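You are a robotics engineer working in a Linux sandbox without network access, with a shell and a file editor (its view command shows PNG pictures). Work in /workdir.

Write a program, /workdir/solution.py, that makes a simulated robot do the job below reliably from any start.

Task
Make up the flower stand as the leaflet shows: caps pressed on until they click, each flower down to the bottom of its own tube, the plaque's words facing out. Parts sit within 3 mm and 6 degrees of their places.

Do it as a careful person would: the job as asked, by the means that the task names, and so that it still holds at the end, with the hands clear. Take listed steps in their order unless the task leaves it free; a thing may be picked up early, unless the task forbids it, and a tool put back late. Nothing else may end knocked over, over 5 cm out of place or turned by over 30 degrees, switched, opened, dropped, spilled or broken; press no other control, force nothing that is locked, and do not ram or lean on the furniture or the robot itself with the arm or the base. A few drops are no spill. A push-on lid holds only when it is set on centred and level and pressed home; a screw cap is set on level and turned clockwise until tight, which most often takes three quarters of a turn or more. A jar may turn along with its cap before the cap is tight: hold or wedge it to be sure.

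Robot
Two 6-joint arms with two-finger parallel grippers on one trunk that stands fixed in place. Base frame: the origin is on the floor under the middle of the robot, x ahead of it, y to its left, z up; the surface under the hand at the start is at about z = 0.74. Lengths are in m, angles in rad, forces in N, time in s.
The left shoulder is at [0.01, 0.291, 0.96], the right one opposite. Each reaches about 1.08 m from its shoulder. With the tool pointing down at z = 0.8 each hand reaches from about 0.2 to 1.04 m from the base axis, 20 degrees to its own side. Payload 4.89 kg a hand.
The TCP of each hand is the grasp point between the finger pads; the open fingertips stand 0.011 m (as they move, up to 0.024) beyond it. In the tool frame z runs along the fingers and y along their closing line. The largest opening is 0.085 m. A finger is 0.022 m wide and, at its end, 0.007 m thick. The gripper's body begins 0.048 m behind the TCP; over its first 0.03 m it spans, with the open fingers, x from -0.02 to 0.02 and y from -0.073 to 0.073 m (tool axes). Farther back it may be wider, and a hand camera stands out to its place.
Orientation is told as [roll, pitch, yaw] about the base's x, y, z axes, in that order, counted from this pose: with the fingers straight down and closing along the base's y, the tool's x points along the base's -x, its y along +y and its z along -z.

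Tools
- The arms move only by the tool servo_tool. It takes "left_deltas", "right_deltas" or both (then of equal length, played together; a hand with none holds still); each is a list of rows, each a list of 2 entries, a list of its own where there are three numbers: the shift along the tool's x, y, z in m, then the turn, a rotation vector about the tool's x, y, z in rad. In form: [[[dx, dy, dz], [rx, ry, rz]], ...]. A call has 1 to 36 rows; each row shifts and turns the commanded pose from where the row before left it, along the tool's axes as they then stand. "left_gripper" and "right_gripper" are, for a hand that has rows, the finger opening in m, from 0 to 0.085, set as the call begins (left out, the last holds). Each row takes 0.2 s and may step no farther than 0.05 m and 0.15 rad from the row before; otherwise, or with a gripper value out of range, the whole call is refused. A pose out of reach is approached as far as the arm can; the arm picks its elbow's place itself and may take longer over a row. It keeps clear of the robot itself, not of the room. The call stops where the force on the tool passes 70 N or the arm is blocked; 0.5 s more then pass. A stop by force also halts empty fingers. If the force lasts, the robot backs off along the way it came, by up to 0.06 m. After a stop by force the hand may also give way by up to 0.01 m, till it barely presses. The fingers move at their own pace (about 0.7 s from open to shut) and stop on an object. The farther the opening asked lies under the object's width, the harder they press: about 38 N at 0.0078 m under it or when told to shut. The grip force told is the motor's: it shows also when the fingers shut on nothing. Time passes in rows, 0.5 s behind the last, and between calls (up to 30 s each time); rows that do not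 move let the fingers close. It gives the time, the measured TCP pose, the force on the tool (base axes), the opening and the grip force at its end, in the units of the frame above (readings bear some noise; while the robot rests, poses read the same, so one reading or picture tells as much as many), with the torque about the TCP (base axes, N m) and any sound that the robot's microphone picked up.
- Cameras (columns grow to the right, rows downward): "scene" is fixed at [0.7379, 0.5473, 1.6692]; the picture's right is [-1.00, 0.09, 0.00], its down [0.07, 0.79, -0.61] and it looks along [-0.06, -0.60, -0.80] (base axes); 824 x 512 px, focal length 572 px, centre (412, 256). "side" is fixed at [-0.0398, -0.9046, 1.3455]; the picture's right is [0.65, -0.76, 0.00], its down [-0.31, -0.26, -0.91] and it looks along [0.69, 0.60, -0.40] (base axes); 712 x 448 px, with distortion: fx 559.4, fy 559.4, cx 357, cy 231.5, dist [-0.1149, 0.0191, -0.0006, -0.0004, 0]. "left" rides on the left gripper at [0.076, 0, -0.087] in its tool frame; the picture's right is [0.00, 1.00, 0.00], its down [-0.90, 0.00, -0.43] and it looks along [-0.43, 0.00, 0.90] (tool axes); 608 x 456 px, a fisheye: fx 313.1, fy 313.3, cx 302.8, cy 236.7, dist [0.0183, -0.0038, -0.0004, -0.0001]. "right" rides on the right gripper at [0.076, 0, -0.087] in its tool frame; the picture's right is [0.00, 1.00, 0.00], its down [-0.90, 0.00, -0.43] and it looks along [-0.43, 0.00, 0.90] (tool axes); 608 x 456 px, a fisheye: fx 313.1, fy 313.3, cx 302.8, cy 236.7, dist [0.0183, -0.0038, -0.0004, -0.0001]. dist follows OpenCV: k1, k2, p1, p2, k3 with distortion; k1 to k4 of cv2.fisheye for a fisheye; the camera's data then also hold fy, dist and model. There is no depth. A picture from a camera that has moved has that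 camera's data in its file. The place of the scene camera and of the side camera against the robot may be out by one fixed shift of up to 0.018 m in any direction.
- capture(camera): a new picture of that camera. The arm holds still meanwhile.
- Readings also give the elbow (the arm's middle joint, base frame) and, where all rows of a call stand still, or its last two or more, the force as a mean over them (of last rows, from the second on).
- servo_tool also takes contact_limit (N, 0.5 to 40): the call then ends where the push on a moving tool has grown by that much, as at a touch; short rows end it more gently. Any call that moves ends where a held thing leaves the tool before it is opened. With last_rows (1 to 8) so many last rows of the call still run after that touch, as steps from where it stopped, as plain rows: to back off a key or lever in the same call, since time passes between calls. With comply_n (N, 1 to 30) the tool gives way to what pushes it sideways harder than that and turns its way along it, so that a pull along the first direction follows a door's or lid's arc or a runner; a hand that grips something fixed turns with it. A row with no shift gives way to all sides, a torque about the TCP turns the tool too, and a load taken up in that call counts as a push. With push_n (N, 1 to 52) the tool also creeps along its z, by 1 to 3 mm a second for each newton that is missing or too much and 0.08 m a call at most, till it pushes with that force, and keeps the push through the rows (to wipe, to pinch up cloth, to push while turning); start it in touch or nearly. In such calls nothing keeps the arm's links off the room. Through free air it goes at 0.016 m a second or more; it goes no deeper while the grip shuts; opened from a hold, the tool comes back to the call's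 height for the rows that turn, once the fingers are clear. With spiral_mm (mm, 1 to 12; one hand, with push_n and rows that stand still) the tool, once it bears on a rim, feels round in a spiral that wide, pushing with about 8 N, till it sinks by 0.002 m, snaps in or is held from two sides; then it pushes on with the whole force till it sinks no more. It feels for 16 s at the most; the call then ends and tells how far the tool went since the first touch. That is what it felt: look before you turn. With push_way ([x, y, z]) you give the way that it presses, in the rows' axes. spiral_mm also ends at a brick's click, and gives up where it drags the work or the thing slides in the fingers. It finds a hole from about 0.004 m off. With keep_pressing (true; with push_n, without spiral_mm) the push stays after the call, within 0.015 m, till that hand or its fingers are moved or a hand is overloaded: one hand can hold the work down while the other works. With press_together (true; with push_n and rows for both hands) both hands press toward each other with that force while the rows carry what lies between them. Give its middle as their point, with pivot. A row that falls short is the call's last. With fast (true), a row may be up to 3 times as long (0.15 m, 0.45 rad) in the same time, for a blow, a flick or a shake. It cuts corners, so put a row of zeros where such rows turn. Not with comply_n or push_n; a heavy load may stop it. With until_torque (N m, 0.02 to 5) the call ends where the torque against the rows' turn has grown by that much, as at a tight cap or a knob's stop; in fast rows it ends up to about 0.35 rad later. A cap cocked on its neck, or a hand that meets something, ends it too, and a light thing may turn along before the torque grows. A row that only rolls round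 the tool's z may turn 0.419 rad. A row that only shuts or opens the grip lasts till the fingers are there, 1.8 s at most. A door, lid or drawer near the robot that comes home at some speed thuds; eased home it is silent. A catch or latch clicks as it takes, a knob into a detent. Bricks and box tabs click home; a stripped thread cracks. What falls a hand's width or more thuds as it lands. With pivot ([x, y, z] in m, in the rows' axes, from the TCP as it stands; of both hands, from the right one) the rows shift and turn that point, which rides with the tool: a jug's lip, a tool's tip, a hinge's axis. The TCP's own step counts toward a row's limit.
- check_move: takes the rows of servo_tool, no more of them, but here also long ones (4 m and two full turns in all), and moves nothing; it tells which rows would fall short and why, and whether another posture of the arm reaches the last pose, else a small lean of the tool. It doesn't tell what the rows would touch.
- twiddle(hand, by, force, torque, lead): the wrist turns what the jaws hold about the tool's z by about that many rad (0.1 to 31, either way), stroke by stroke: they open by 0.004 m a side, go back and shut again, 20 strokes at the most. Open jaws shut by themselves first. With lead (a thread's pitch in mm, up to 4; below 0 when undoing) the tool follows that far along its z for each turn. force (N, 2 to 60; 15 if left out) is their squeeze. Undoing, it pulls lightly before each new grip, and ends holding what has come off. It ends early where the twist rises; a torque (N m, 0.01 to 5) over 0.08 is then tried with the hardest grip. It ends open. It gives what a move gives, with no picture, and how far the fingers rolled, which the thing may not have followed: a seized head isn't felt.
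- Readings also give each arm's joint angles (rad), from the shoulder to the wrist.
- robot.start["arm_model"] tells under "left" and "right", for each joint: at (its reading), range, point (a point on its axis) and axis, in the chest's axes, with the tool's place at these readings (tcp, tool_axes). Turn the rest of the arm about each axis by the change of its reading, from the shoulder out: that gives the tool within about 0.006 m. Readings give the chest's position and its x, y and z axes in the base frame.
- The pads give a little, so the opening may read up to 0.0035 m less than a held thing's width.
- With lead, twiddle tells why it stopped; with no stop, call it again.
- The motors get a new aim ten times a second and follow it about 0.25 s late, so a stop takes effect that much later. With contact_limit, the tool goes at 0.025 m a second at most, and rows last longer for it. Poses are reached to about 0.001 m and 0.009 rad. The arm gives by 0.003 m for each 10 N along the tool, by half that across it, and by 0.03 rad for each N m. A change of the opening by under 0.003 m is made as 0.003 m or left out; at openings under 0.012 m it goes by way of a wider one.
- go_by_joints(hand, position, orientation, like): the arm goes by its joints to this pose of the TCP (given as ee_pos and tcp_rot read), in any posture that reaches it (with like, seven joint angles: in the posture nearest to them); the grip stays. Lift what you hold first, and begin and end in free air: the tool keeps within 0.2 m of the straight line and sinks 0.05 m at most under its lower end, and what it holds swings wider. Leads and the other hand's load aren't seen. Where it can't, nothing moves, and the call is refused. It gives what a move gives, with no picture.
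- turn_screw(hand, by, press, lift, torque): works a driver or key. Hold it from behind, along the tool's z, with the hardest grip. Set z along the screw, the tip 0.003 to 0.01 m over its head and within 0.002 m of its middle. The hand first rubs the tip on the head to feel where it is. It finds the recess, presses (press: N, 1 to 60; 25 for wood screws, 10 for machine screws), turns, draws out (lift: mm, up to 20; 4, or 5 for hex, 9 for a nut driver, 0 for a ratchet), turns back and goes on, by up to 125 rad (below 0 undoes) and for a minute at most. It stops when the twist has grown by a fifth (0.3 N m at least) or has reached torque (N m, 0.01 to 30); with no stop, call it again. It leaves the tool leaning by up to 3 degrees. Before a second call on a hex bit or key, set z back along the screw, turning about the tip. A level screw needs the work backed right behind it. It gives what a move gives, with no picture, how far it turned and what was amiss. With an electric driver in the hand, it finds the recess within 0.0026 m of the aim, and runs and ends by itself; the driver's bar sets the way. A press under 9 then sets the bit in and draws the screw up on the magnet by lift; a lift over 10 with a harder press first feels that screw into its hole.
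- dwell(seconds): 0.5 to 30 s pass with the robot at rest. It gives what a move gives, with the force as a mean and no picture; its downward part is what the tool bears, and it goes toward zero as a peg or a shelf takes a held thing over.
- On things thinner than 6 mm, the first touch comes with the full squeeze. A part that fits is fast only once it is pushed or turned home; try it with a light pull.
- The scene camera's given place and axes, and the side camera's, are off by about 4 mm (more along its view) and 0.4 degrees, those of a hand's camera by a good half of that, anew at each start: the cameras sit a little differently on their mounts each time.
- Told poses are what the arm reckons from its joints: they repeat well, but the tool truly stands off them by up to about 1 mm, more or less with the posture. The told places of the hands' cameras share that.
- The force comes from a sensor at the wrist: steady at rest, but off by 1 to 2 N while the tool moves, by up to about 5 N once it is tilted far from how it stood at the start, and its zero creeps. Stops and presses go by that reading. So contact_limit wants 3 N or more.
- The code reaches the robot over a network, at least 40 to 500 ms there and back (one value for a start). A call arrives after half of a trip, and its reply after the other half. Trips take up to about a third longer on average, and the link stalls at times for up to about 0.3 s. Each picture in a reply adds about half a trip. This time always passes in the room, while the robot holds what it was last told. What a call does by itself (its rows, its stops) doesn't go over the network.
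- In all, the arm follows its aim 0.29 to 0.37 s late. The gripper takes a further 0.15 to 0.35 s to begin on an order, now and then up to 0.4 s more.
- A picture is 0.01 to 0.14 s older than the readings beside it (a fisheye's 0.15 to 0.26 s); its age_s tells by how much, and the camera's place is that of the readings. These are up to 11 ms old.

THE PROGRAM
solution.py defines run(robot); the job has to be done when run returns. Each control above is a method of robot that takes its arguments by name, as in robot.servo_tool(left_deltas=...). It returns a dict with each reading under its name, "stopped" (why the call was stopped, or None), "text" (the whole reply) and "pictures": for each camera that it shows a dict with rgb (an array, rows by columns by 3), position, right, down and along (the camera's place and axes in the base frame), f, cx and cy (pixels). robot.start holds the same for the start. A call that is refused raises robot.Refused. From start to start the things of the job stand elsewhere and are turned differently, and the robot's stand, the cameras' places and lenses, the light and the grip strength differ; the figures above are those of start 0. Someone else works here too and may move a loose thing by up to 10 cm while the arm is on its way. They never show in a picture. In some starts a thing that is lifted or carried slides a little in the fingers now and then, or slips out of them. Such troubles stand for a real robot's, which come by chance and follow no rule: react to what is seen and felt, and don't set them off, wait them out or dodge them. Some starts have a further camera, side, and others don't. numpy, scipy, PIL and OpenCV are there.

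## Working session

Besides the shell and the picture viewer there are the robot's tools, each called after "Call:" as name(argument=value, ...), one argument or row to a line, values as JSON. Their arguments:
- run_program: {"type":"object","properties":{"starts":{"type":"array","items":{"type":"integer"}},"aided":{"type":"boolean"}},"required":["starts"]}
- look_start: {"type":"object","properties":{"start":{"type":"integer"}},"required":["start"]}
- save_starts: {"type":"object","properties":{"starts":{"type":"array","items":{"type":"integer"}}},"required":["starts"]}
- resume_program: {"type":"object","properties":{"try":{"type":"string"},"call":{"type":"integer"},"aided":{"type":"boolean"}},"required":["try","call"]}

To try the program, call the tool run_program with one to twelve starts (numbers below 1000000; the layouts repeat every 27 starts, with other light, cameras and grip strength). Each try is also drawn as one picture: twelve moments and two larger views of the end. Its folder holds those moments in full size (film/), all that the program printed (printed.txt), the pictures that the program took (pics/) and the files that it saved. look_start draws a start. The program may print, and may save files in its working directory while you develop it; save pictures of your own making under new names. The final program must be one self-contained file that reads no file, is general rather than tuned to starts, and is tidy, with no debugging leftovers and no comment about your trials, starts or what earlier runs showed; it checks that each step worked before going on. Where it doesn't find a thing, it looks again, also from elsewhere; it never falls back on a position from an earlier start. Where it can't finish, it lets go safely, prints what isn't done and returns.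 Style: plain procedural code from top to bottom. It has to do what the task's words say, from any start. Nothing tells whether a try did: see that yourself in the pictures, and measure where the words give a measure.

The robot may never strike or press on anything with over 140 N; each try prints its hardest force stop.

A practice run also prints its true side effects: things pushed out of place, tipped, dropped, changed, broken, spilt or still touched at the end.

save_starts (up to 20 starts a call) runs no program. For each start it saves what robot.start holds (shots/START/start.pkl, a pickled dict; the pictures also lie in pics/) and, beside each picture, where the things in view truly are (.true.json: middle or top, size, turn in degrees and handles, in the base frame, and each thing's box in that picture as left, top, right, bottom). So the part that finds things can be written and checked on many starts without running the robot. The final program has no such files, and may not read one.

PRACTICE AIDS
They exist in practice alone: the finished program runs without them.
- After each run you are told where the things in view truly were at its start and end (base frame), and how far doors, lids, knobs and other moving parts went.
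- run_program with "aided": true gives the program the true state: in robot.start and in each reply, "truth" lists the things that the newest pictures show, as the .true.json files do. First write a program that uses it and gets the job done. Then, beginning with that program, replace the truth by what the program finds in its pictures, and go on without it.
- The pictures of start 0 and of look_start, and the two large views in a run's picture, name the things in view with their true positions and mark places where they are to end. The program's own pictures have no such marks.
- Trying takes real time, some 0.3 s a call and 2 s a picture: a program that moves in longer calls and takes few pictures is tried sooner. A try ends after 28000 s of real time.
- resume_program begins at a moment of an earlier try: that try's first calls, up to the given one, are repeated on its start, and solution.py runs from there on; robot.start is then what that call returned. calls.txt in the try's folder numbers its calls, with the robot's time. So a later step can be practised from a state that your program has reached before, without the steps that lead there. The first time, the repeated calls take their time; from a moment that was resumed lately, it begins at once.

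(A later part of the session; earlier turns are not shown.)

```bash
cd /workdir && cat src/a_geometry.py src/b_models.py
```

```text
"""Makes up the flower stand: posts, plaque, top rail, tubes, caps and flowers."""
import itertools
import math

import cv2
import numpy as np
from scipy import ndimage
from scipy.spatial import cKDTree
from scipy.spatial.transform import Rotation

HANDS = ('left', 'right')
OTHER = {'left': 'right', 'right': 'left'}
SIDE = {'left': 1.0, 'right': -1.0}
TABLE = 0.74
WIDE = 0.085
EX, EY, UP = np.eye(3)
DOWNWARD = np.diag([-1.0, 1.0, -1.0, 1.0])
S = {}


class Trouble(Exception):
    """A step did not work; it may be tried again."""


# ------------------------------------------------------------------ geometry

def shift(x=0.0, y=0.0, z=0.0):
    T = np.eye(4)
    T[:3, 3] = x, y, z
    return T


def turn(x=0.0, y=0.0, z=0.0):
    T = np.eye(4)
    T[:3, :3] = cv2.Rodrigues(np.array([x, y, z], float))[0]
    return T


def small(v):
    return shift(*v[:3]) @ turn(*v[3:])


def inv(T):
    out = np.eye(4)
    out[:3, :3] = T[:3, :3].T
    out[:3, 3] = -T[:3, :3].T @ T[:3, 3]
    return out


def apply(T, points):
    return np.asarray(points) @ T[:3, :3].T + T[:3, 3]


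def rotvec(T):
    return Rotation.from_matrix(T[:3, :3]).as_rotvec()


def norm(v):
    return np.linalg.norm(v, axis=-1)


def unit(v):
    v = np.asarray(v, float)
    return v / (norm(v)[..., None] + 1e-12)


def wrap(a):
    return (a + np.pi) % (2 * np.pi) - np.pi


def angle(a, b):
    return math.atan2(norm(np.cross(a, b)), np.dot(a, b))


def swing(a, b):
    """The least turn that brings direction a to direction b."""
    return turn(*unit(np.cross(a, b)) * angle(a, b))


def frame(origin, z, y):
    """The pose at origin with its z along z and its y as near to y as may be."""
    z = unit(z)
    x = np.cross(y, z)
    x = unit(x if norm(x) > 1e-6 else np.cross(np.roll(y, 1), z))
    T = shift(*origin)
    T[:3, :3] = np.column_stack([x, np.cross(z, x), z])
    return T


def placed(T, origin):
    return shift(*(origin - T[:3, 3])) @ T


def at_height(T, z):
    return shift(z=z - T[2, 3]) @ T


def apart(A, B):
    """Distance and angle between two poses."""
    return norm(A[:3, 3] - B[:3, 3]), norm(rotvec(inv(A) @ B))


def tool_pose(p, yaw=0.0, lean=0.0):
    """Tool pose at p. With lean > 0 the fingers point that far towards the heading yaw."""
    return shift(*p) @ turn(z=yaw) @ turn(y=-lean) @ DOWNWARD


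def box(centre, size):
    return np.array([np.subtract(centre, np.divide(size, 2)), np.add(centre, np.divide(size, 2))])


def box_distance(points, boxes):
    """Signed distance from each point to the nearest box."""
    d = np.abs(points[:, None] - boxes.mean(1)) - (boxes[:, 1] - boxes[:, 0]) / 2
    return (norm(np.maximum(d, 0)) + np.minimum(d.max(2), 0)).min(1)


def box_points(boxes, pitch, skin=True):
    """A lattice of points on the boxes' surfaces, or throughout them."""
    out = []
    for low, high in boxes:
        axes = [np.linspace(a, b, math.ceil((b - a) / pitch) + 1) for a, b in zip(low, high)]
        p = np.stack(np.meshgrid(*axes), -1).reshape(-1, 3)
        out.append(p[((p == low) | (p == high)).any(1)] if skin else p)
    return np.vstack(out)


def first_hit(eye, points, solids):
    """At what share of the way from the eye to each point the first solid is met. A solid is a pose with its boxes."""
    out = np.ones(len(points))
    for T, boxes in solids:
        start = apply(inv(T), eye)
        way = apply(inv(T), points) - start
        t = (boxes - start)[None] / (way[:, None, None] + 1e-12)
        enter, leave = t.min(2).max(2), t.max(2).min(2)
        out = np.minimum(out, np.where((enter < leave) & (leave > 0), enter, 1).min(1))
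    return out


def hidden(eye, points, solids):
    return first_hit(eye, points, solids) < 1


# ------------------------------------------------------------------ the robot's shape

def fingertip(opening):
    """How far the fingertips stand beyond the TCP."""
    return math.sqrt(0.0575 ** 2 - (opening / 2 - 0.0055) ** 2) - 0.033


def hand_boxes(opening):
    """Boxes round the fingers, the gripper's body and its camera, in the tool frame."""
    h, t = opening / 2, fingertip(opening)
    finger = np.array([[(-0.011, h, t - 0.012), (0.011, h + 0.009, t)],
                       [(-0.011, h, t - 0.038), (0.011, h + 0.016, t - 0.012)],
                       [(-0.0135, h + 0.002, t - 0.05), (0.0135, h + 0.031, t - 0.036)],
                       [(-0.0195, h / 2, t - 0.072), (0.0195, h / 2 + 0.048, t - 0.048)]])
    body = np.array([[(-0.02, -0.07, -0.11), (0.02, 0.07, -0.05)],
                     [(-0.038, -0.04, -0.16), (0.038, 0.04, -0.075)],
                     [(0.04, -0.025, -0.13), (0.108, 0.025, -0.072)]])
    return np.vstack([finger, np.sort(finger * (1, -1, 1), axis=1), body])


def arm_solution(hand, T):
    """Joint angles, spare reach and the corners of the arm's links at a tool pose."""
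    side, z = SIDE[hand], T[:3, 2]
    root = np.array([0.06, 0.42 * side, 0.96])
    w = T[:3, 3] - 0.242 * z - root
    heading = math.atan2(w[1], w[0]) + side * math.asin(0.134 / max(math.hypot(w[0], w[1]), 0.14))
    u = np.array([math.cos(heading), math.sin(heading), 0.0])
    n = np.array([-u[1], u[0], 0.0])
    a = unit([-z[2] * n[1], z[2] * n[0], z[0] * n[1] - z[1] * n[0]])
    wrist = w - 0.1 * a
    r, h = wrist @ u, wrist[2]
    elbow = math.acos(min(1.0, max(-1.0, (r * r + h * h - 0.425 ** 2 - 0.392 ** 2) / (2 * 0.425 * 0.392))))
    shoulder = math.atan2(r, h) - math.atan2(0.392 * math.sin(elbow), 0.425 + 0.392 * math.cos(elbow))
    pitch = shoulder + elbow + math.atan2(a[2], a @ u)
    bend = math.acos(min(1.0, max(-1.0, side * (z @ n))))
    roll = math.atan2(a @ T[:3, 1], -a @ T[:3, 0])
    middle = 0.425 * (math.sin(shoulder) * u + math.cos(shoulder) * UP)
    links = root + np.array([w + 0.09 * z, w, wrist, r * u + h * UP, middle, middle - 0.134 * side * n, -0.134 * side * n])
    return np.array([heading, shoulder, elbow, pitch, bend, roll]), 0.817 - math.hypot(r, h), links


def ease(hand, T):
    """How well the arm reaches a pose: 1 for easily, 0 or less for not at all."""
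    (heading, shoulder, elbow, pitch, bend, roll), spare, _ = arm_solution(hand, T)
    return min(1.0, (spare - 0.012) / 0.06, (2.6 - elbow) / 0.3, (pitch + 1.0) / 0.3, (bend - 0.35) / 0.3,
               (2.79 - bend) / 0.3, (2.95 - abs(roll)) / 0.2, (SIDE[hand] * heading + 1.25) / 0.2)


def arm_points(hand, T):
    """Points along the middle of the arm's links, from the wrist to the shoulder."""
    links = arm_solution(hand, T)[2]
    return np.vstack([np.linspace(a, b, n) for a, b, n in zip(links, links[1:], (3, 4, 4, 10, 3, 8))])


# ------------------------------------------------------------------ the parts' shapes
# A row of edges holds a point, the edge's direction and the normals of the two faces that meet there.

def line_edges(a, b, n1, n2, pitch):
    count = max(2, round(norm(b - a) / pitch))
    share = np.linspace(0.0, 1.0, count) * 0.9 + 0.05 if count > 4 else np.linspace(0.25, 0.75, count)
    return np.hstack([a + share[:, None] * (b - a), np.tile(np.r_[unit(b - a), n1, n2], (count, 1))])


def box_edges(corners, pitch=0.004):
    centre, half, out = corners.mean(0), np.diag(corners[1] - corners[0]) / 2, []
    for k, s, t in itertools.product(range(3), (-1, 1), (-1, 1)):
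        a, b = s * half[k - 1], t * half[k - 2]
        out.append(line_edges(centre + a + b - half[k], centre + a + b + half[k], unit(a), unit(b), pitch))
    return np.vstack(out)


def rim_edges(centre, radius, facing, outward, count=24):
    a = (np.arange(count) + 0.5) * 2 * np.pi / count
    radial = np.stack([np.cos(a), np.sin(a), 0 * a], 1)
    return np.hstack([centre + radius * radial, np.cross(UP, radial), np.tile(facing * UP, (count, 1)), outward * radial])


def slot_edges(centre, size, facing):
    half, out = np.diag([size[0], size[1], 0.0]) / 2, []
    for k, s in itertools.product((0, 1), (-1, 1)):
        middle = centre + s * half[k]
        out.append(line_edges(middle - half[1 - k], middle + half[1 - k], facing * UP, -s * unit(half[k]), 0.004))
    return np.vstack(out)


def hole_edges(y, z, facing):
    """The row of four round holes between two mortises that base and rail share."""
    return np.vstack([rim_edges((x, y, z), 0.0135, facing, -1) for x in SOCKETS]
                     + [slot_edges((x, y, z), (0.0112, 0.0312), facing) for x in MORTISES])


def shape(colour, boxes, edges=(), holes=(), barrel=None, flips=()):
    """A part's model. A barrel is (radius, low end, high end) round z; flips are the turns that leave it alike."""
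    boxes = np.array(boxes)
    edges = np.vstack([np.zeros((0, 12)), *edges] + ([] if barrel else [box_edges(b) for b in boxes]))
    holes = np.vstack([np.zeros((0, 12)), *holes])
    skin = box_points(boxes, 0.012 if colour == 'paper' else 0.005)
    alike = [np.eye(4)] + [turn(*np.pi * axis) for axis in flips]
    if barrel:
        skin[:, :2] *= 1.12 * np.abs(skin[:, :2]).max(1, keepdims=True) / (norm(skin[:, :2])[:, None] + 1e-9)
        alike = [turn(z=a) for a in np.arange(24) * np.pi / 12]
    return dict(colour=colour, boxes=boxes, edges=edges, holes=holes, barrel=barrel, skin=skin, alike=alike)


def flower_shape(stem, neck, length, width):
    """Stem, calyx and head. The origin is the stem's tip; z runs up the stem."""
    boxes = [box((0, 0, (low + high) / 2), (size, size, high - low))
             for low, high, size in ((0, stem, 0.005), (stem, neck, 0.011), (neck, length, 0.9 * width))]
    return shape('stem', boxes, [rim_edges((0, 0, 0), 0.0027, -1, 1, 8)], barrel=(0.0027, 0.0, stem))


SOCKETS = (-0.093, -0.031, 0.031, 0.093)
MORTISES = (-0.137, 0.137)
ROW, SLOT = 0.008, -0.030
FLOWERS = {'rose': (0.138, 0.148, 0.184, 0.045), 'daisy': (0.175, 0.183, 0.196, 0.052),
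           'gerbera': (0.142, 0.148, 0.159, 0.055), 'carnation': (0.163, 0.18, 0.219, 0.051)}
SHAPES = {
    'base': shape('slate', [box((0, 0, -0.012), (0.32, 0.084, 0.024))],
                  holes=[hole_edges(ROW, 0, 1), slot_edges((0, SLOT, 0), (0.0712, 0.0042), 1)]),
    'rail': shape('walnut', [box((0, 0, 0), (0.31, 0.048, 0.012))],
                  holes=[hole_edges(0, 0.006, 1), hole_edges(0, -0.006, -1)], flips=(EX, EY, UP)),
    'post': shape('walnut', [box((0, 0, 0), (0.018, 0.048, 0.0514)), box((0, 0, 0), (0.01, 0.03, 0.0794))], flips=(EX, EY, UP)),
    'plaque': shape('warm', [box((0, 0, 0), (0.07, 0.003, 0.052))]),
    'holder': shape('warm', [box((0, 0, 0), (0.07, 0.003, 0.052)), box((0, 0, -0.022), (0.1, 0.04, 0.02))]),
    'block': shape('warm', [box((0, 0, -0.022), (0.1, 0.04, 0.02))]),
    'leaflet': shape('paper', [box((0, 0.002, 0), (0.42, 0.004, 0.314))]),
    'backdrop': shape('paper', [box((0, 0.15, 0.08), (0.254, 0.08, 0.16)), box((0, 0.238, 0.25), (1.7, 0.001, 0.5))]),
    'tube': shape('glass', [box((0, 0, 0), (0.022, 0.022, 0.115))], [rim_edges((0, 0, 0.0575), 0.0125, 1, 1)],
                  barrel=(0.0125, -0.045, 0.0575)),
    'cap': shape('rubber', [box((0, 0, 0), (0.028, 0.028, 0.014))],
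                 [rim_edges((0, 0, z), 0.0155, np.sign(z), 1, 36) for z in (-0.007, 0.007)],
                 [rim_edges((0, 0, 0.007), 0.006, 1, -1, 12)], barrel=(0.0155, -0.007, 0.007)),
    **{name: flower_shape(*sizes) for name, sizes in FLOWERS.items()}}

PARTS = ('rail', 'post', 'plaque', 'tube', 'cap', *FLOWERS)

# The slots in the order of work: the part, where its origin ends in the base's frame, and how far it goes in.
HOLE_DEPTH, TUBE_TOP, FLOWER_DEPTH = 0.016, 0.099, 0.1155
SLOTS = ([('post', (x, ROW, 0.0257), 0.0148) for x in MORTISES]
         + [('plaque', (0, SLOT, 0.026 - HOLE_DEPTH), HOLE_DEPTH), ('rail', (0, ROW, 0.0574), 0.0148)]
         + [('tube', (x, ROW, TUBE_TOP - 0.0575), 0.0634 + HOLE_DEPTH) for x in SOCKETS]
         + [('cap', (x, ROW, TUBE_TOP - 0.002), 0.009) for x in SOCKETS]
         + sorted([(name, (x, ROW, TUBE_TOP + 0.005 - FLOWER_DEPTH), FLOWER_DEPTH) for name, x in zip(FLOWERS, SOCKETS)],
                  key=lambda entry: FLOWERS[entry[0]][2]))

# A stem is taken by stages, which keeps the squeeze light; shut jaws would crush it.
STEM_GRIP = (0.012, 0.008, 0.0047)
```

```bash
cd /workdir && cat src/c_camera.py src/d_survey.py
```

```text
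# ------------------------------------------------------------------ pictures

MOUNT = frame((0.0757, 0, -0.0875), (-0.43, 0, 0.9028), -EX)

# Colours by their difference from the table's: hue in degrees, strength, and the log of brightness.
COLOURS = {'table': ((-181, 181), (0.0, 0.06), (-1.2, 9)),
           'paper': ((-155, -100), (0.045, 0.115), (-0.05, 9)),
           'slate': ((-150, -108), (0.145, 0.28), (-2.5, 0.2)),
           'grey': ((-165, -95), (0.0, 0.28), (-1.2, 9)),
           'walnut': ((-20, 54), (0.07, 0.55), (-2.2, -0.2)),
           'warm': ((35, 80), (0.06, 0.55), (-0.9, 9)),
           'glass': ((72, 165), (0.06, 0.33), (-0.7, 0.3)),
           'rubber': ((145, 170), (0.55, 9), (-2.2, 9)),
           'stem': ((104, 134), (0.17, 0.9), (-1.6, 0.1)),
           'rose': ((30, 62), (0.55, 9), (-2.2, 9)),
           'daisy': ((-64, -40), (0.18, 0.58), (-2.2, 9)),
           'gerbera': ((-34, 2), (0.25, 9), (-2.2, 9)),
           'carnation': ((84, 103), (0.35, 9), (-2.2, 9)),
           'usable': ((-181, 181), (0.0, 99), (-99, 99))}
BIT = {name: 1 << k for k, name in enumerate(COLOURS)}


def camera_pose(view):
    return view['tool'] @ S['mount'][view['hand']] @ MOUNT


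def project(view, points):
    """Pixels of base-frame points in a fisheye view."""
    x, y, z = np.moveaxis(apply(inv(camera_pose(view)).astype(points.dtype), points), -1, 0)
    f, fy, cx, cy, k = view['lens']
    r = np.sqrt(x * x + y * y) + 1e-9
    t = np.arctan2(r, z)
    q = np.minimum(t * t, 2.5)
    s = t * (1 + q * (k[0] + q * (k[1] + q * (k[2] + q * k[3])))) / r
    return np.stack([cx + f * x * s, cy + fy * y * s], -1)


def sample(image, uv, smooth=True):
    """The image's values at pixels; zero outside."""
    flat = uv.reshape(-1, 2).astype(np.float32)
    grid = np.pad(flat, ((0, 512 - len(flat) % 512), (0, 0))).reshape(-1, 512, 2)
    out = cv2.remap(image, grid, None, cv2.INTER_LINEAR if smooth else cv2.INTER_NEAREST)
    return out.reshape((-1,) + image.shape[2:])[:len(flat)].reshape(uv.shape[:-1] + image.shape[2:])


def shows(view, colour, points):
    return sample(view['colours'], project(view, points), False) & BIT[colour] > 0


def coarse_rays(view):
    """The directions of every fourth pixel in the base frame, and their angles off the camera's axis."""
    f, fy, cx, cy, k = view['lens']
    rows, columns = view['rgb'].shape[:2]
    x, y = np.meshgrid((np.arange(1.5, columns, 4) - cx) / f, (np.arange(1.5, rows, 4) - cy) / fy)
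    r = t = np.hypot(x, y) + 1e-9
    for _ in range(4):
        t = r / np.polyval([*k[::-1], 1], t * t)
    return np.stack([x / r * np.sin(t), y / r * np.sin(t), np.cos(t)], -1) @ camera_pose(view)[:3, :3].T, t


def table_colour(view, logs, on_table):
    """The log colour of the table in this view: the commonest colour there, near what it was before."""
    values = logs[on_table]
    tint = values[:, [0, 2]] - values[:, [1]]
    known = S['tints'][view['hand']]
    centre = np.median(known, 0) if known else np.median(values, 0)
    for radius in (0.04, 0.025):
        near = norm(tint - (centre[[0, 2]] - centre[1])) < radius
        if near.sum() < 300:
            return centre
        centre = np.median(values[near], 0)
    known.append(centre)
    return centre


def make_view(hand, picture, tool, solids):
    """A picture with its pose and each pixel's colours. The solids are the robot's parts that may hide things."""
    rgb = np.asarray(picture['rgb'])
    view = dict(hand=hand, tool=tool, rgb=rgb,
                lens=(picture['f'], picture['fy'], picture['cx'], picture['cy'], [float(k) for k in picture['dist']]))
    rays, off_axis = coarse_rays(view)
    eye = camera_pose(view)[:3, 3]
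    covered = hidden(eye, eye + rays.reshape(-1, 3), solids).reshape(off_axis.shape)
    free = cv2.erode(np.uint8(~covered & (off_axis < 1.08)), np.ones((3, 3))) > 0
    logs = np.log(cv2.GaussianBlur(rgb.astype(np.float32), (0, 0), 0.7) + 2)
    floor = eye + rays * ((TABLE - eye[2]) / np.minimum(rays[..., 2:], -1e-3))
    on_table = free & (np.abs(floor[..., 0] - 0.6) < 0.3) & (np.abs(floor[..., 1]) < 0.6)
    view['table'] = table_colour(view, logs[2::4, 2::4], on_table)
    view['light'] = (rgb / np.exp(view['table'])).astype(np.float32) ** 2.2
    red, green, blue = np.moveaxis(logs - view['table'].astype(np.float32), -1, 0)
    measures = np.degrees(np.arctan2(green - blue, red - green)), np.hypot(green - blue, red - green), green
    view['colours'] = np.zeros(rgb.shape[:2], np.uint16)
    for name, bounds in COLOURS.items():
        inside = np.logical_and.reduce([(m >= low) & (m < high) for m, (low, high) in zip(measures, bounds)])
        view['colours'] |= inside * np.uint16(BIT[name])
    view['colours'] *= cv2.resize(np.uint8(free), rgb.shape[1::-1], interpolation=cv2.INTER_NEAREST)
    return view


def colour_mask(view, colour):
    return np.uint8(view['colours'] & BIT[colour] > 0)


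# ------------------------------------------------------------------ fitting a shape to pictures

def outline(model, eye, with_holes):
    """The edges that show from an eye point, all in the part's frame, and which of them bound the part."""
    edges, holes = model['edges'], model['holes']
    rows = [edges, holes[(np.sum(holes[:, 6:9] * unit(eye - holes[:, :3]), 1) > 0.2) & with_holes]]
    if model['barrel']:
        radius, low, high = model['barrel']
        towards = unit(eye * (1, 1, 0))
        lean = min(radius / (norm(eye[:2]) + 1e-9), 1.0)
        for s in (-1, 1):
            n = lean * towards + s * math.sqrt(1 - lean * lean) * np.cross(UP, towards)
            rows.append(line_edges(radius * n + low * UP, radius * n + high * UP, unit(n + towards), unit(n - towards), 0.004))
    rows = np.vstack(rows)
    sight = unit(eye - rows[:, :3])
    first, second = np.sum(rows[:, 6:9] * sight, 1) > 0, np.sum(rows[:, 9:] * sight, 1) > 0
    keep = (first | second) & (norm(np.cross(rows[:, 3:6], sight)) > 0.25)
    if not model['barrel']:
        keep &= ~hidden(eye, rows[:, :3], [(np.eye(4), model['boxes'] + [[2e-4], [-2e-4]])])
    return rows[keep], (first != second)[keep]


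def find_edges(view, model, T, reach, by_colour, solids):
    """Looks across each edge of the posed model for the picture's edge.

    Gives rows of: the model's point, the way across, the offset found along it, a pixel's size there (zero if
    no edge was found) and whether the edge bounds the part.
    """
    eye = camera_pose(view)[:3, 3]
    rows, bounding = outline(model, apply(inv(T), eye), not by_colour)
    points, along, outward = apply(T, rows[:, :3]), rows[:, 3:6] @ T[:3, :3].T, (rows[:, 6:9] + rows[:, 9:]) @ T[:3, :3].T
    uv = project(view, points)
    keep = (sample(colour_mask(view, 'usable'), uv, False) > 0) & ~hidden(eye, points, solids) & (bounding | (not by_colour))
    keep &= (uv.min(1) > reach + 3) & ((view['rgb'].shape[1::-1] - uv).min(1) > reach + 3)
    points, along, outward, uv, bounding = points[keep], along[keep], outward[keep], uv[keep], bounding[keep]
    if not len(points):
        return np.zeros((0, 9))
    across = unit(np.cross(along, points - eye))
    across *= np.where(np.sum(across * outward, 1) < 0, -1, 1)[:, None]
    step = project(view, points + 1e-4 * across) - uv
    pixel = 1e-4 / norm(step)
    s = np.arange(-reach - 2, reach + 2.1, 1 / 3)
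    spots = (uv[:, None, None] + s[:, None, None] * unit(step)[:, None, None]
             + np.array([-1.2, 0, 1.2])[:, None] * unit(project(view, points + 1e-4 * along) - uv)[:, None, None])
    if by_colour:
        profile = sample(colour_mask(view, model['colour']) * 255, spots).mean(2) / 255
        slope, least = -3 * ndimage.gaussian_filter1d(profile, 4, axis=1, order=1), 0.15
    else:
        light = sample(view['light'], spots).mean(2)
        profile = light / (2.2 * (light.mean((1, 2), keepdims=True) + 0.01) ** 0.55)
        profile = profile @ np.array([[1 / 3, 2, 0], [1 / 3, -2, -2], [1 / 3, 0, 2]])
        slope, least = 3 * norm(ndimage.gaussian_filter1d(profile, 2.5, axis=1, order=1)), 0.018
    left, middle, right, s = slope[:, 4:-6], slope[:, 5:-5], slope[:, 6:-4], s[5:-5]
    peaks = (middle > least) & (middle >= left) & (middle > right) & (middle > 0.3 * middle.max(1, keepdims=True))
    best = np.argmax(peaks * np.sqrt(np.abs(middle)) * np.exp(-(s / reach) ** 2), 1)
    left, middle, right, found = (a[np.arange(len(best)), best] for a in (left, middle, right, peaks))
    offset = s[best] + (left - right) / np.minimum(left - 2 * middle + right, -1e-9) / 6
    return np.column_stack([points, across, offset * found * pixel, pixel * found, bounding])


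def lever(T, rows):
    """How the edges move across themselves as the pose T shifts and turns along its own axes."""
    across = rows[:, 3:6] @ T[:3, :3]
    return np.hstack([across, np.cross(apply(inv(T), rows[:, :3]), across)])


def solve(J, rows, drift, sigma, reach):
    """The step that best explains the edges' offsets, heeding outliers little and the guess by its sigma."""
    found = rows[:, 7] > 0
    J, offsets = J[found] / rows[found, 7:8], rows[found, 6] / rows[found, 7]
    step, sigma = np.zeros(len(sigma)), np.asarray(sigma)
    for scale in np.geomspace(reach, reach / 4, 6):
        weight = 1 / (1 + ((offsets - J @ step) / scale) ** 2) ** 2 / max(1.0, reach / 3) ** 2
        step = np.linalg.solve(J.T @ (J * weight[:, None]) + np.diag(sigma ** -2.0), J.T @ (weight * offsets) - drift / sigma ** 2)
    return step


def fit(kind, guess, views, sigma, rough=(), fine=(3, 2, 1.5), solids=()):
    """Fits a part's pose to the views, first by its colour and then by the pictures' edges.

    Gives the pose and the share of the part's outline that the pictures bear out.
    """
    model, T = SHAPES[kind], guess
    for by_colour, reach in [(True, r) for r in rough] + [(False, r) for r in fine]:
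        rows = np.vstack([find_edges(view, model, T, reach, by_colour, solids) for view in views])
        drift = inv(guess) @ T
        T = T @ small(solve(lever(T, rows), rows, np.r_[drift[:3, 3], rotvec(drift)], sigma, reach))
    rows = rows[rows[:, 8] > 0]
    return T, np.sum(np.abs(rows[:, 6]) < 0.7 * reach * rows[:, 7]) / (len(rows) + 5)


def calibrate(views, base):
    """Finds how the cameras sit on the hands from views of the base, and the base's pose with it."""
    sigma = np.r_[[0.05, 0.05, 0.0005, 0.001, 0.001, 0.5], np.tile([0.002] * 3 + [0.004] * 3 + [0.001] * 3, 2)]
    total, slack = np.zeros(len(sigma)), {hand: np.zeros(3) for hand in HANDS}
    for reach in (8, 6, 4, 3, 2, 1.5):
        J, found = [], []
        for view in views:
            rows = find_edges(view, SHAPES['base'], shift(*slack[view['hand']]) @ base, reach, False, ())
            first = 6 + 9 * HANDS.index(view['hand'])
            J.append(np.zeros((len(rows), len(sigma))))
            J[-1][:, :6] = lever(base, rows)
            J[-1][:, first:first + 9] = np.hstack([-lever(view['tool'] @ S['mount'][view['hand']] @ MOUNT, rows), rows[:, 3:6]])
            found.append(rows)
        step = solve(np.vstack(J), np.vstack(found), total, sigma, reach)
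        total += step
        base = base @ small(step[:6])
        for hand, change in zip(HANDS, step[6:].reshape(2, 9)):
            S['mount'][hand] = S['mount'][hand] @ MOUNT @ small(change[:6]) @ inv(MOUNT)
            slack[hand] += change[6:]
    return base


# ------------------------------------------------------------------ what stands where

CELL = 0.005
CORNER = np.array([0.2, -0.85, TABLE + CELL / 2])
CELLS = (210, 330, 42)
VOTED = ('paper', 'slate', 'walnut', 'warm', 'glass', 'rubber', 'stem', *FLOWERS)
LEAFLET_SLOPE = 0.515
LEAST_MERIT = {'tube': 0.15, 'post': 0.3, 'holder': 0.3, **dict.fromkeys(FLOWERS, 0.4)}


def cells_round(centre, radius):
    """A slice of the survey's grid round a place, and the places of its cells."""
    low = np.clip((np.asarray(centre[:2]) - radius - CORNER[:2]) // CELL, 0, np.subtract(CELLS[:2], 1)).astype(int)
    high = np.clip((np.asarray(centre[:2]) + radius - CORNER[:2]) // CELL + 1, low + 1, CELLS[:2]).astype(int)
    cut = np.s_[low[0]:high[0], low[1]:high[1], 0:CELLS[2]]
    return cut, (np.moveaxis(np.mgrid[cut], 0, -1) * CELL + CORNER).astype(np.float32)


def carve(view, radius):
    """Marks the cells that this view shows to be empty: a colour tells how high its thing can be at the most."""
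    ceiling = np.full(view['colours'].shape, 255, np.uint8)
    for colour, millimetres in (('warm', 62), ('grey', 0), ('table', 0)):
        ceiling[colour_mask(view, colour) > 0] = millimetres
    ceiling = cv2.dilate(cv2.medianBlur(ceiling, 3), np.ones((5, 5)))
    cut, cells = cells_round(camera_pose(view)[:3, 3], radius)
    uv = project(view, cells)
    S['empty'][cut] |= 255 - sample(255 - ceiling, uv, False) < (cells[..., 2] - TABLE) * 1000
    return cut, cells, uv


def tally(views):
    """For each cell and colour, the share of the views that show the colour there. Listed things hide what is behind them."""
    S['empty'] = np.zeros(CELLS, bool)
    seen, votes = np.zeros(CELLS, np.uint8), {colour: np.zeros(CELLS, np.uint8) for colour in VOTED}
    for view in views:
        cut, cells, uv = carve(view, 0.45)
        eye, rays = camera_pose(view)[:3, 3], coarse_rays(view)[0]
        depth = first_hit(eye, eye + rays.reshape(-1, 3), solids_of(S['things'])).reshape(rays.shape[:2]).astype(np.float32)
        thick = cv2.dilate(colour_mask(view, 'stem'), np.ones((3, 3))) * np.uint16(BIT['stem'])
        colours = sample(view['colours'] | thick, uv, False)
        colours *= norm(cells - eye.astype(np.float32)) < sample(depth, (uv - 1.5) / 4, False) + 0.005
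        seen[cut] += colours & BIT['usable'] > 0
        for colour in VOTED:
            votes[colour][cut] += colours & BIT[colour] > 0
    weight, doubt = np.float32(seen > 1) / (seen + 1), np.where(S['empty'], np.float32(0.3), np.float32(1))
    S['votes'] = {colour: count * weight * (1 if colour in ('paper', 'slate', 'stem') else doubt) for colour, count in votes.items()}
    S['seen'] = seen


def votes_at(colour, points):
    return ndimage.map_coordinates(S['votes'][colour], np.moveaxis((points - CORNER) / CELL, -1, 0), order=1, mode='nearest')


def forget(kind, T, margin=0.006):
    """Takes a part that is accounted for out of the votes."""
    cut, cells = cells_round(T[:3, 3], 0.26)
    votes = S['votes'][SHAPES[kind]['colour']][cut]
    live = votes > 0
    votes[live] *= box_distance(apply(inv(T), cells[live]), SHAPES[kind]['boxes']) > margin


def pattern(kind):
    """Points of a part where its colour is to be, and where not, with their weights. The first of them mark its bulk."""
    model, dice = SHAPES[kind], np.random.default_rng(0)
    boxes, colour = model['boxes'], model['colour']
    low, high = boxes[:, 0].min(0), boxes[:, 1].max(0)
    if kind in FLOWERS:
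        stem = np.linspace(0.004, boxes[1, 1, 2], 30)[:, None] * UP
        aside = stem + 0.014 * np.tile([EX, EY, -EX, -EY, unit(EX + EY)], (6, 1))
        bloom = boxes[2].mean(0) + dice.uniform(-0.3, 0.3, (20, 3)) * (boxes[2, 1] - boxes[2, 0])
        return [(kind, bloom, 1.0), ('stem', stem, 1.0), ('stem', aside, -1.0)]
    if kind == 'leaflet':
        (rest, height), = resting_poses(kind)
        foot = dice.uniform((-0.24, -0.1, CELL / 2), (0.24, 0.02, CELL / 2), (400, 3))
        covered = (np.abs(foot[:, 0]) < 0.21) & (foot[:, 1] > -0.07)
        foot = apply(inv(shift(z=height) @ rest), foot)
        return [(colour, foot[covered], 1.0), (colour, foot[~covered], -1.0)]
    inside = dice.permutation(box_points(boxes, 0.004 if norm(high - low) < 0.2 else 0.008, False))[:90]
    around = dice.uniform(low - 0.014, high + 0.014, (3000, 3))
    return [(colour, inside, 1.0), (colour, around[box_distance(around, boxes) > 0.006][:150], -0.8)]


def resting_poses(kind):
    """The ways in which a part may rest: each a turn, and the heights of its origin over the table."""
    side, edge, level = turn(y=np.pi / 2), turn(x=np.pi / 2), np.eye(4)
    ways = {'base': [(level, 0.024)], 'holder': [(level, 0.032)], 'leaflet': [(turn(x=-LEAFLET_SLOPE), 0.139)],
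            'rail': [(level, 0.006), (edge, 0.024)], 'post': [(level, 0.0405), (side, 0.009), (edge, 0.024)],
            'plaque': [(edge, 0.0015)], 'tube': [(level, 0.0655), (side, 0.0125)], 'cap': [(level, 0.007), (side, 0.0155)]}
    return ways.get(kind, [])


def search(kind, rest, height, dice):
    """The pose at which the votes fit a part best, and how well: near one way of resting, or with none anywhere."""
    terms, askew = pattern(kind), rest is None
    votes, pivot = S['votes'][terms[0][0]], terms[0][1].mean(0)
    if not askew:
        level = int(np.clip((height + rest[2, :3] @ pivot) / CELL, 0, 12))
        votes = votes[:, :, level:level + 1]
    votes = ndimage.uniform_filter(votes, 3) if askew else votes
    cells = np.argwhere(votes > max(0.15, (0.7 if askew else 0.4) * votes.max()))
    if not len(cells):
        return 0.0, None
    count = 20000 if askew else 3000
    spots = cells[dice.integers(len(cells), size=count)] * CELL + CORNER
    if askew:
        turns = Rotation.from_quat(dice.normal(size=(count, 4))).as_matrix()
    else:
        turns = Rotation.from_euler('z', dice.uniform(0, 6.3, count)).as_matrix() @ rest[:3, :3]
        spots[:, 2] = TABLE + height + rest[2, :3] @ pivot
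    size = np.ptp(SHAPES[kind]['skin'], axis=0).max()
    for spread in np.geomspace(0.012, 0.0015, 12):
        score = sum(weight * votes_at(colour, np.einsum('nij,kj->nki', turns, points - pivot) + spots[:, None]).mean(1)
                    for colour, points, weight in terms)
        order = np.argsort(-score)[:30]
        best = score[order[0]], frame(spots[order[0]], turns[order[0], :, 2], turns[order[0], :, 1]) @ shift(*-pivot)
        order = np.tile(order, 20)
        noise = dice.normal(0, spread, (len(order), 6)) * [1, 1, askew, askew / size, askew / size, 1.5 / size]
        noise[:30] = 0
        spots, turns = spots[order] + noise[:, :3], Rotation.from_rotvec(noise[:, 3:]).as_matrix() @ turns[order]
    return best


def nearest_views(views, place, count=5):
    """The nearest of the views that show a place."""
    screens = solids_of(loose('leaflet'))
    views = [view for view in views if shows(view, 'usable', place) and not hidden(camera_pose(view)[:3, 3], place[None], screens)]
    return sorted(views, key=lambda view: norm(camera_pose(view)[:3, 3] - place))[:count]


def freedom(kind, distance, turning):
    """How far a fit may move a part. Heavy things stay level, and a round part is not turned about its own axis."""
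    if kind in ('base', 'holder'):
        return [distance, distance, 0.0003, 0.0005, 0.0005, turning]
    return [distance] * 3 + [turning, turning, 1e-6 if SHAPES[kind]['barrel'] else turning]


def hole_brightness(base, views):
    """How bright the pictures are where a base at this pose would have its holes."""
    points = apply(base, [(x + dx, ROW + dy, 0) for x in SOCKETS for dx in (-0.004, 0.004) for dy in (0.004, 0.008)])
    return np.mean([sample(view['light'], project(view, points)).mean() for view in views])


def solids_of(things):
    return [(thing['T'], SHAPES[thing['kind']]['boxes']) for thing in things if thing['kind'] not in ('tube', 'backdrop')]


def find(kind, views):
    """The likeliest pose of a part that is not yet accounted for, or None."""
    dice, best = np.random.default_rng(0), (LEAST_MERIT.get(kind, 0.2), None)
    anywhere = [] if kind in ('base', 'holder', 'leaflet') else [(None, None)] * 2
    for rest, height in resting_poses(kind) + anywhere:
        if rest is None and best[0] > 2 * LEAST_MERIT.get(kind, 0.2):
            break
        score, T = search(kind, rest, height, dice)
        near = nearest_views(views, apply(T, SHAPES[kind]['boxes'][0].mean(0))) if score > 0.08 else []
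        if near:
            if kind == 'base':
                T = min((T, T @ turn(z=np.pi)), key=lambda B: hole_brightness(B, near))
            T, support = fit(kind, T, near, freedom(kind, 0.005, 0.1), (10, 6, 4), (2, 1.5), solids_of(S['things']))
            merit = score * support * (0.85 if rest is None else 1)
            S.setdefault('dbg', []).append((kind, rest is None, round(float(score), 2), round(support, 2), T))
            best = max(best, (merit, T), key=lambda item: item[0])
    return best[1]


def level_frame(kind, T):
    """The pose, for a round part turned about its own axis so that its y is level."""
    if not SHAPES[kind]['barrel']:
        return T
    return frame(T[:3, 3], T[:3, 2], np.cross(UP, T[:3, 2]) if abs(T[2, 2]) < 0.95 else EY)


def account_for(kind, T, slot=None):
    """Enters a thing in the list; from now on its model stands for it among the obstacles."""
    thing = dict(kind=kind, T=level_frame(kind, T), slot=slot)
    S['things'].append(thing)
    forget(kind, T)
    cut, cells = cells_round(T[:3, 3], 0.26)
    footprint = cKDTree(apply(T, SHAPES[kind]['skin'])[:, :2])
    S['empty'][cut] |= (footprint.query(cells[:, :, 0, :2], distance_upper_bound=0.009)[0] < 1)[..., None]
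    return thing


def loose(kind):
    return [thing for thing in S['things'] if thing['kind'] == kind and thing['slot'] is None]


def in_slot(slot):
    return next((thing for thing in S['things'] if thing['slot'] == slot), None)


def base_pose():
    return loose('base')[0]['T']


def seat(slot):
    return base_pose() @ shift(*SLOTS[slot][1])


def drop_from_list(thing):
    S['things'] = [other for other in S['things'] if other is not thing]
```

```bash
cd /workdir && cat src/e_motion.py src/f_stock.py
```

```text
# ------------------------------------------------------------------ moving

def reading(hand, name):
    return S['reading'][hand + '_' + name]


def measured(hand):
    T = shift(*reading(hand, 'ee_pos'))
    T[:3, :3] = Rotation.from_euler('xyz', reading(hand, 'tcp_rot')).as_matrix()
    return T @ DOWNWARD


def opening(hand):
    return min(WIDE, max(0.0, reading(hand, 'gripper_width')))


def steps(A, B, step=0.045, turning=0.13):
    D = inv(A) @ B
    move = np.r_[D[:3, 3], rotvec(D)]
    count = max(1, math.ceil(max(norm(move[:3]) / step, norm(move[3:]) / turning) - 1e-6))
    return [A @ small(move * k / count) for k in range(1, count + 1)]


def sweep(hand, A, B):
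    """Poses from A to B that turn the wrist the way round that stays within its range."""
    first, last = arm_solution(hand, A)[0][5], arm_solution(hand, B)[0][5]
    distance, lean = norm(B[:3, 3] - A[:3, 3]), rotvec(swing(A[:3, 2], B[:3, 2]))
    count = max(1, math.ceil(max(distance / 0.04, (norm(lean) + abs(last - first) + 2.5 * distance) / 0.14)))
    path = [A]
    for share in np.arange(1, count + 1) / count:
        T = placed(turn(*lean * share) @ A, A[:3, 3] + (B[:3, 3] - A[:3, 3]) * share)
        T = T @ turn(z=wrap(first + (last - first) * share - arm_solution(hand, T)[0][5]))
        path += steps(path[-1], T, 0.048, 0.145)
    return path[1:]


def play(paths, grips=None, **options):
    """Moves the hands along their paths. Tells whether a touch that was asked for ended the move."""
    length = max(len(path) for path in paths.values())
    for first in range(0, length, 36):
        call, before = {}, dict(S['aim'])
        for hand, path in paths.items():
            call[hand + '_deltas'] = []
            for k in range(first, min(first + 36, length)):
                goal = path[min(k, len(path) - 1)]
                D = inv(S['aim'][hand]) @ goal
                call[hand + '_deltas'].append([D[:3, 3].tolist(), rotvec(D).tolist()])
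                S['aim'][hand] = goal
            if grips and hand in grips:
                call[hand + '_gripper'] = float(grips[hand])
        try:
            S['reading'] = S['robot'].servo_tool(**call, **options)
        except S['robot'].Refused as refusal:
            S['aim'] = before
            raise Trouble('a move was refused: %s' % refusal)
        stopped = S['reading']['stopped'] or ''
        if 'as much as was asked' in stopped:
            for hand in paths:
                way = unit(S['aim'][hand][:3, 3] - before[hand][:3, 3])
                S['aim'][hand] = shift(*way * (way @ (measured(hand) - before[hand])[:3, 3])) @ before[hand]
            return True
        if 'spiral_mm' in options and 'left the tool' not in stopped:
            S['aim'].update({hand: measured(hand) if stopped else placed(before[hand], measured(hand)[:3, 3]) for hand in paths})
        elif stopped:
            S['aim'].update({hand: measured(hand) for hand in paths})
            raise Trouble(stopped.split(';')[0])
    return False


def move(hand, path):
    """Follows a path through free air, and makes up for what the hand misses its end by."""
    goal = path[-1]
    for _ in range(3):
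        play({hand: path + [goal]})
        distance, twist = apart(goal, measured(hand))
        if distance < 0.003 and twist < 0.014:
            return
        print('  short', round(distance * 1000, 1), round(twist * 1000), reading(hand, 'force'))
        if norm(reading(hand, 'force')) > 9:
            raise Trouble('the %s hand met something' % hand)
        S['aim'][hand] = measured(hand)
        path = steps(S['aim'][hand], goal, 0.02)
    if distance > 0.005 or twist > 0.04:
        raise Trouble('the %s hand fell short of its aim' % hand)


def straight(hand, T, step=0.045):
    move(hand, steps(S['aim'][hand], T, step))


def feel(hand, way, limit, step=0.004):
    """Moves by the vector way until the push has grown by limit; tells whether it did."""
    return play({hand: steps(S['aim'][hand], shift(*way) @ S['aim'][hand], step)}, contact_limit=limit)


def set_grip(hand, width):
    play({hand: [S['aim'][hand]]}, {hand: width})


def settle(hand, T, spots, tolerance):
    """Goes to T, and again until the tool's points spots are within tolerance of their places sideways."""
    path = steps(S['aim'][hand], T, 0.02)
    for _ in range(8):
        play({hand: path + [T]})
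        miss = norm((apply(T, spots) - apply(measured(hand), spots))[..., :2]).max()
        if miss < tolerance:
            return
        D = inv(T) @ measured(hand)
        S['aim'][hand] = T @ small(np.r_[D[:3, 3], rotvec(D)] * (0.25 if miss < 0.0008 else 0.8))
        path = [shift(0.002, 0.002, 0.002) @ T @ turn(0.013, 0.013, 0.013), T]


# ------------------------------------------------------------------ keeping clear

def gather_obstacles(leave_out=None):
    """Collects points on all that stands on the table."""
    height = np.logical_and.accumulate(~S['empty'] & (S['seen'] > 1), axis=2).sum(2)
    level = np.arange(CELLS[2])
    skin = (level < height[..., None]) & (level >= ndimage.minimum_filter(height, 3)[..., None] - 1)
    points = [np.argwhere(skin) * CELL + CORNER]
    points += [apply(thing['T'], SHAPES[thing['kind']]['skin']) for thing in S['things'] if thing is not leave_out]
    S['obstacles'] = cKDTree(np.vstack(points))


def solid_gap(T, boxes):
    """The gap between posed boxes and the obstacles, up to 3 cm."""
    low, high = boxes[:, 0].min(0), boxes[:, 1].max(0)
    tree = S['obstacles']
    near = apply(inv(T), tree.data[tree.query_ball_point(apply(T, (low + high) / 2), norm(high - low) / 2 + 0.03)])
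    near = near[((near > low - 0.03) & (near < high + 0.03)).all(1)]
    return min(0.03, box_distance(near, boxes).min()) if len(near) else 0.03


def lowest(T, boxes):
    return T[2, 3] + (boxes * T[2, :3]).min(1).sum(1).min()


def robot_solids(hand, T):
    """The hand at a pose, and what it holds."""
    solids = [(T, hand_boxes(opening(hand)))]
    if S['held'][hand]:
        solids.append((T @ S['held'][hand]['in_hand'], SHAPES[S['held'][hand]['kind']]['boxes']))
    return solids


def arm_gap(hand, T):
    """The gap between the arm's links and the table or the things on it."""
    points = arm_points(hand, T)
    return min(S['obstacles'].query(points, distance_upper_bound=0.12)[0].min(), points[:, 2].min() - TABLE) - 0.075


def arms_gap(hand, T):
    """The gap between this arm at T and the other arm as it stands."""
    other = OTHER[hand]
    mine, theirs = arm_points(hand, T), arm_points(other, S['aim'][other])
    gap = norm(mine[:, None] - theirs).min() - 0.15
    if norm(T[:3, 3] - S['aim'][other][:3, 3]) < 0.55:
        my_solids, their_solids = robot_solids(hand, T), robot_solids(other, S['aim'][other])
        skin = np.vstack([apply(P, box_points(boxes, 0.03)) for P, boxes in their_solids])
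        for solids, points, radius in ((my_solids, theirs, 0.07), (their_solids, mine, 0.07), (my_solids, skin, 0.02)):
            gap = min([gap] + [box_distance(apply(inv(P), points), boxes).min() - radius for P, boxes in solids])
    return gap


def room_gap(hand, T):
    """The gap between the arm at T, with its load, and all else but the other arm."""
    return min([arm_gap(hand, T)] + [min(solid_gap(P, boxes), lowest(P, boxes) - TABLE) for P, boxes in robot_solids(hand, T)])


def raised(hand, T, z):
    """The pose at height z or more, drawn back towards the shoulder as far as the arm's reach needs."""
    T = at_height(T, max(z, T[2, 3]))
    back = unit((np.array([0.06, 0.42 * SIDE[hand], 0.0]) - T[:3, 3]) * (1, 1, 0))
    for _ in range(30):
        if arm_solution(hand, T)[1] > 0.015:
            break
        T = shift(*0.01 * back) @ T
    return T


def ways_out(hand, T):
    """Poses from which the hand may rise: where it is, drawn back along its fingers, or away from the other hand."""
    away = unit((T - S['aim'][OTHER[hand]])[:3, 3] * (1, 1, 0))
    return [T, T @ shift(z=-0.08), shift(*0.09 * away + 0.02 * UP) @ T]


def route(hand, B):
    """A clear path to B, or None: up, across and down, no higher than need be."""
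    A, margin = S['aim'][hand], 0.015
    leaving, arriving = (min(room_gap(hand, T), margin) - 0.003 for T in (A, B))
    close = min(arms_gap(hand, A), arms_gap(hand, B), 0.0) - 0.006
    verdicts = {}

    def leg(P, Q, least):
        key = P.tobytes() + Q.tobytes()
        if key not in verdicts:
            path = sweep(hand, P, Q) if apart(P, Q)[1] > 0.01 else steps(P, Q, 0.03)
            clear = all(ease(hand, T) > -0.1 and room_gap(hand, T) >= least and arms_gap(hand, T) >= close for T in path)
            verdicts[key] = path if clear else None
        return verdicts[key]

    heights = max(A[2, 3], B[2, 3]) + np.array([0.0, 0.03, 0.06, 0.1, 0.15, 0.2, 0.26])
    for detour, start, end, z in itertools.product((0.0, 0.12), ways_out(hand, A), ways_out(hand, B),
                                                   [min(A[2, 3], B[2, 3]), *heights[heights < 1.26]]):
        high = [raised(hand, start, z), raised(hand, end, z)]
        if detour:
            high[1:1] = [shift(-detour, detour * SIDE[hand], 0) @ T for T in high]
        corners, path = [A, start, *high, end, B], []
        for P, Q, least in zip(corners, corners[1:], [leaving] * 2 + [margin - 0.003] * (len(high) - 1) + [arriving] * 2):
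            part = leg(P, Q, least) if sum(apart(P, Q)) > 1e-5 else []
            if part is None:
                break
            path += part
        else:
            return path
    return None


def travel(hand, T):
    path = route(hand, T)
    if path is None:
        park(OTHER[hand])
        path = route(hand, T)
    if path is None:
        raise Trouble('no clear way for the %s hand' % hand)
    move(hand, path or [T])


def park(hand, other_too=True):
    """Takes a hand to its resting place, high on its own side; if need be the other hand goes first."""
    T = tool_pose((0.36, 0.5 * SIDE[hand], 1.07))
    if apart(S['aim'][hand], T)[0] < 0.01:
        return
    path = route(hand, T)
    if path is None and other_too:
        park(OTHER[hand], False)
        path = route(hand, T)
    if path is None:
        feel(hand, (raised(hand, S['aim'][hand], S['aim'][hand][2, 3] + 0.06) - S['aim'][hand])[:3, 3], 8)
        path = route(hand, T)
    if path is None:
        raise Trouble('no clear way back for the %s hand' % hand)
    move(hand, path)


# ------------------------------------------------------------------ looking

def look(hand):
    """Takes a picture with a hand's camera."""
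    picture = S['robot'].capture(camera=hand)['pictures'][hand]
    tool = frame(picture['position'], picture['along'], picture['down']) @ inv(MOUNT)
    S['offsets'][hand].append(measured(hand)[:3, 3] - tool[:3, 3])
    tool = shift(*np.mean(S['offsets'][hand], 0)) @ tool
    other = OTHER[hand]
    return make_view(hand, picture, tool, [(tool, hand_boxes(opening(hand))[:-1]), (measured(other), hand_boxes(opening(other)))])


def viewpoint(hand, target, rate, distances):
    """The best clear tool pose that has the target in the free part of the picture. rate(eye) gives an eye's cost."""
    choices = []
    aside = MOUNT @ turn(x=0.15)
    for distance, rise, bearing in itertools.product(distances, (0.55, 0.75, 0.95, 1.15), np.arange(18) * np.pi / 9):
        sight = -np.array([math.cos(rise) * math.cos(bearing), math.cos(rise) * math.sin(bearing), math.sin(rise)])
        eye = target - distance * sight
        cost = rate(eye)
        for roll in np.arange(8) * np.pi / 4:
            T = frame(eye, sight, UP) @ turn(z=roll) @ inv(aside)
            lean = angle(T[:3, 2], -UP)
            if lean < 1.0:
                choices.append((cost + 0.3 * lean ** 2 + 0.03 * apart(T, S['aim'][hand])[1], T))
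    for _, T in sorted(choices, key=lambda choice: choice[0]):
        if ease(hand, T) > 0.3 and arms_gap(hand, T) > 0.015 and room_gap(hand, T) > 0.018:
            path = route(hand, T)
            if path is not None:
                return path + [T]
    return None


# ------------------------------------------------------------------ taking stock

def sweep_table():
    """Pictures of the whole table from both hands."""
    for hand in HANDS:
        if S['things']:
            park(hand)
        set_grip(hand, WIDE)
    spots = [(0.44, 0.47, 0.0), (0.65, 0.49, 0.0), (0.84, 0.48, 0.1), (0.81, 0.17, 0.1), (0.63, 0.16, 0.0), (0.44, 0.16, 0.0)]
    views = []
    for x, y, lean in spots:
        goals = {hand: tool_pose((x, y * SIDE[hand], 1.07), 0.0, lean) for hand in HANDS}
        play({hand: sweep(hand, S['aim'][hand], T) + [T] for hand, T in goals.items()})
        views += [look(hand) for hand in HANDS]
    return views


def words_seen(T, views):
    """How plainly the red words show on the plaque's front at this pose."""
    face = apply(T, box_points(np.array([box((0, -0.0015, 0), (0.056, 0, 0.02))]), 0.001))
    best = 0.0
    for view in views:
        sight = camera_pose(view)[:3, 3] - T[:3, 3]
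        if -unit(sight) @ T[:3, 1] > 0.3 and shows(view, 'usable', face).all():
            red, green, blue = np.log(sample(view['light'], project(view, face)) + 0.01).T
            best = max(best, np.ptp(np.percentile(red + blue - 2 * green, (30, 95))))
    return best


def facing_front(T, views):
    """The plaque's pose, turned so that its front is the face with the words."""
    return max((T, T @ turn(z=np.pi)), key=lambda P: words_seen(P, views))


def list_fixtures(views):
    """Lists the leaflet with what is behind it, the base, and the parts that are fitted to the base."""
    known = [thing for thing in S['things'] if thing['kind'] in ('base', 'leaflet') or thing['slot'] is not None]
    S['things'] = [thing for thing in known if thing['kind'] == 'leaflet']
    tally(views)
    leaflet = S['things'].pop()['T'] if S['things'] else find('leaflet', views)
    if leaflet is not None:
        account_for('leaflet', leaflet)
        account_for('backdrop', frame(apply(leaflet, (0, 0, -0.157)), UP, EX))
    old = next((thing['T'] for thing in known if thing['kind'] == 'base'), None)
    base, support = old, 0.0
    if old is not None:
        base, support = fit('base', old, nearest_views(views, old[:3, 3], 6), freedom('base', 0.003, 0.02), (), (6, 3, 2),
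                            solids_of([thing for thing in known if thing['slot'] is not None]))
    if support < 0.55:
        base = find('base', views)
    if base is None:
        S['things'] = known
        gather_obstacles()
        raise Trouble('the base was not found')
    account_for('base', base)
    for thing in known:
        if thing['slot'] is not None:
            account_for(thing['kind'], base @ inv(old) @ thing['T'], thing['slot'])


def missing(kind):
    """How many parts of a kind are not on the list."""
    return sum(entry[0] == kind for entry in SLOTS) - sum(thing['kind'] == kind for thing in S['things'])


def take_stock(views):
    """Lists all that the views show."""
    list_fixtures(views)
    for kind in PARTS:
        for _ in range(missing(kind)):
            T = find('holder', views) if kind == 'plaque' else None
            if T is not None:
                account_for('block', T)
            else:
                T = find(kind, views)
            if T is None:
                break
            account_for(kind, facing_front(T, views) if kind == 'plaque' else T)
    print('  missing', [kind for kind in PARTS if missing(kind)])
    gather_obstacles()


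def views_of_base(hand):
    """Pictures of the base from nearby, with the wrist turned three ways."""
    views = []
    park(OTHER[hand])
    for yaw in (-1.6, 0.0, 1.6):
        poses = [tool_pose(base_pose()[:3, 3] + (-back, 0.02 * SIDE[hand], up), yaw)
                 for up in (0.16, 0.2, 0.26) for back in (0.0, 0.04, 0.08)]
        T = next((T for T in poses if ease(hand, T) > 0.2 and room_gap(hand, T) > 0.018), None)
        if T is not None:
            travel(hand, T)
            views.append(look(hand))
    return views


def survey():
    """Looks the table over and lists what is on it. The first time, it also finds how the cameras sit."""
    views = sweep_table()
    take_stock(views)
    if not S['calibrated']:
        views += views_of_base('left') + views_of_base('right')
        calibrate(views, base_pose())
        S['calibrated'] = True
        take_stock(views)


def shift_stand(base):
    """Takes the base, and all that is fitted to it, to be at a new pose."""
    change = base @ inv(base_pose())
    for thing in S['things']:
        if thing['kind'] == 'base' or thing['slot'] is not None:
            thing['T'] = change @ thing['T']


def find_base_again(hand):
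    """Looks for the base round its last place with one hand, while the other holds a part."""
    views, known = [], (S['empty'], S['seen'])
    for dx, dy in ((-0.08, -0.1), (0.04, -0.1), (0.04, 0.1), (-0.08, 0.1)):
        T = raised(hand, tool_pose(base_pose()[:3, 3] + (dx, dy, 0)), 1.06)
        path = route(hand, T) if arms_gap(hand, T) > 0 else None
        if path:
            move(hand, path)
            views.append(look(hand))
    tally(views)
    base = find('base', views)
    S['empty'], S['seen'] = known
    if base is None:
        raise Trouble('the base was not found')
    shift_stand(base)
    gather_obstacles()
```

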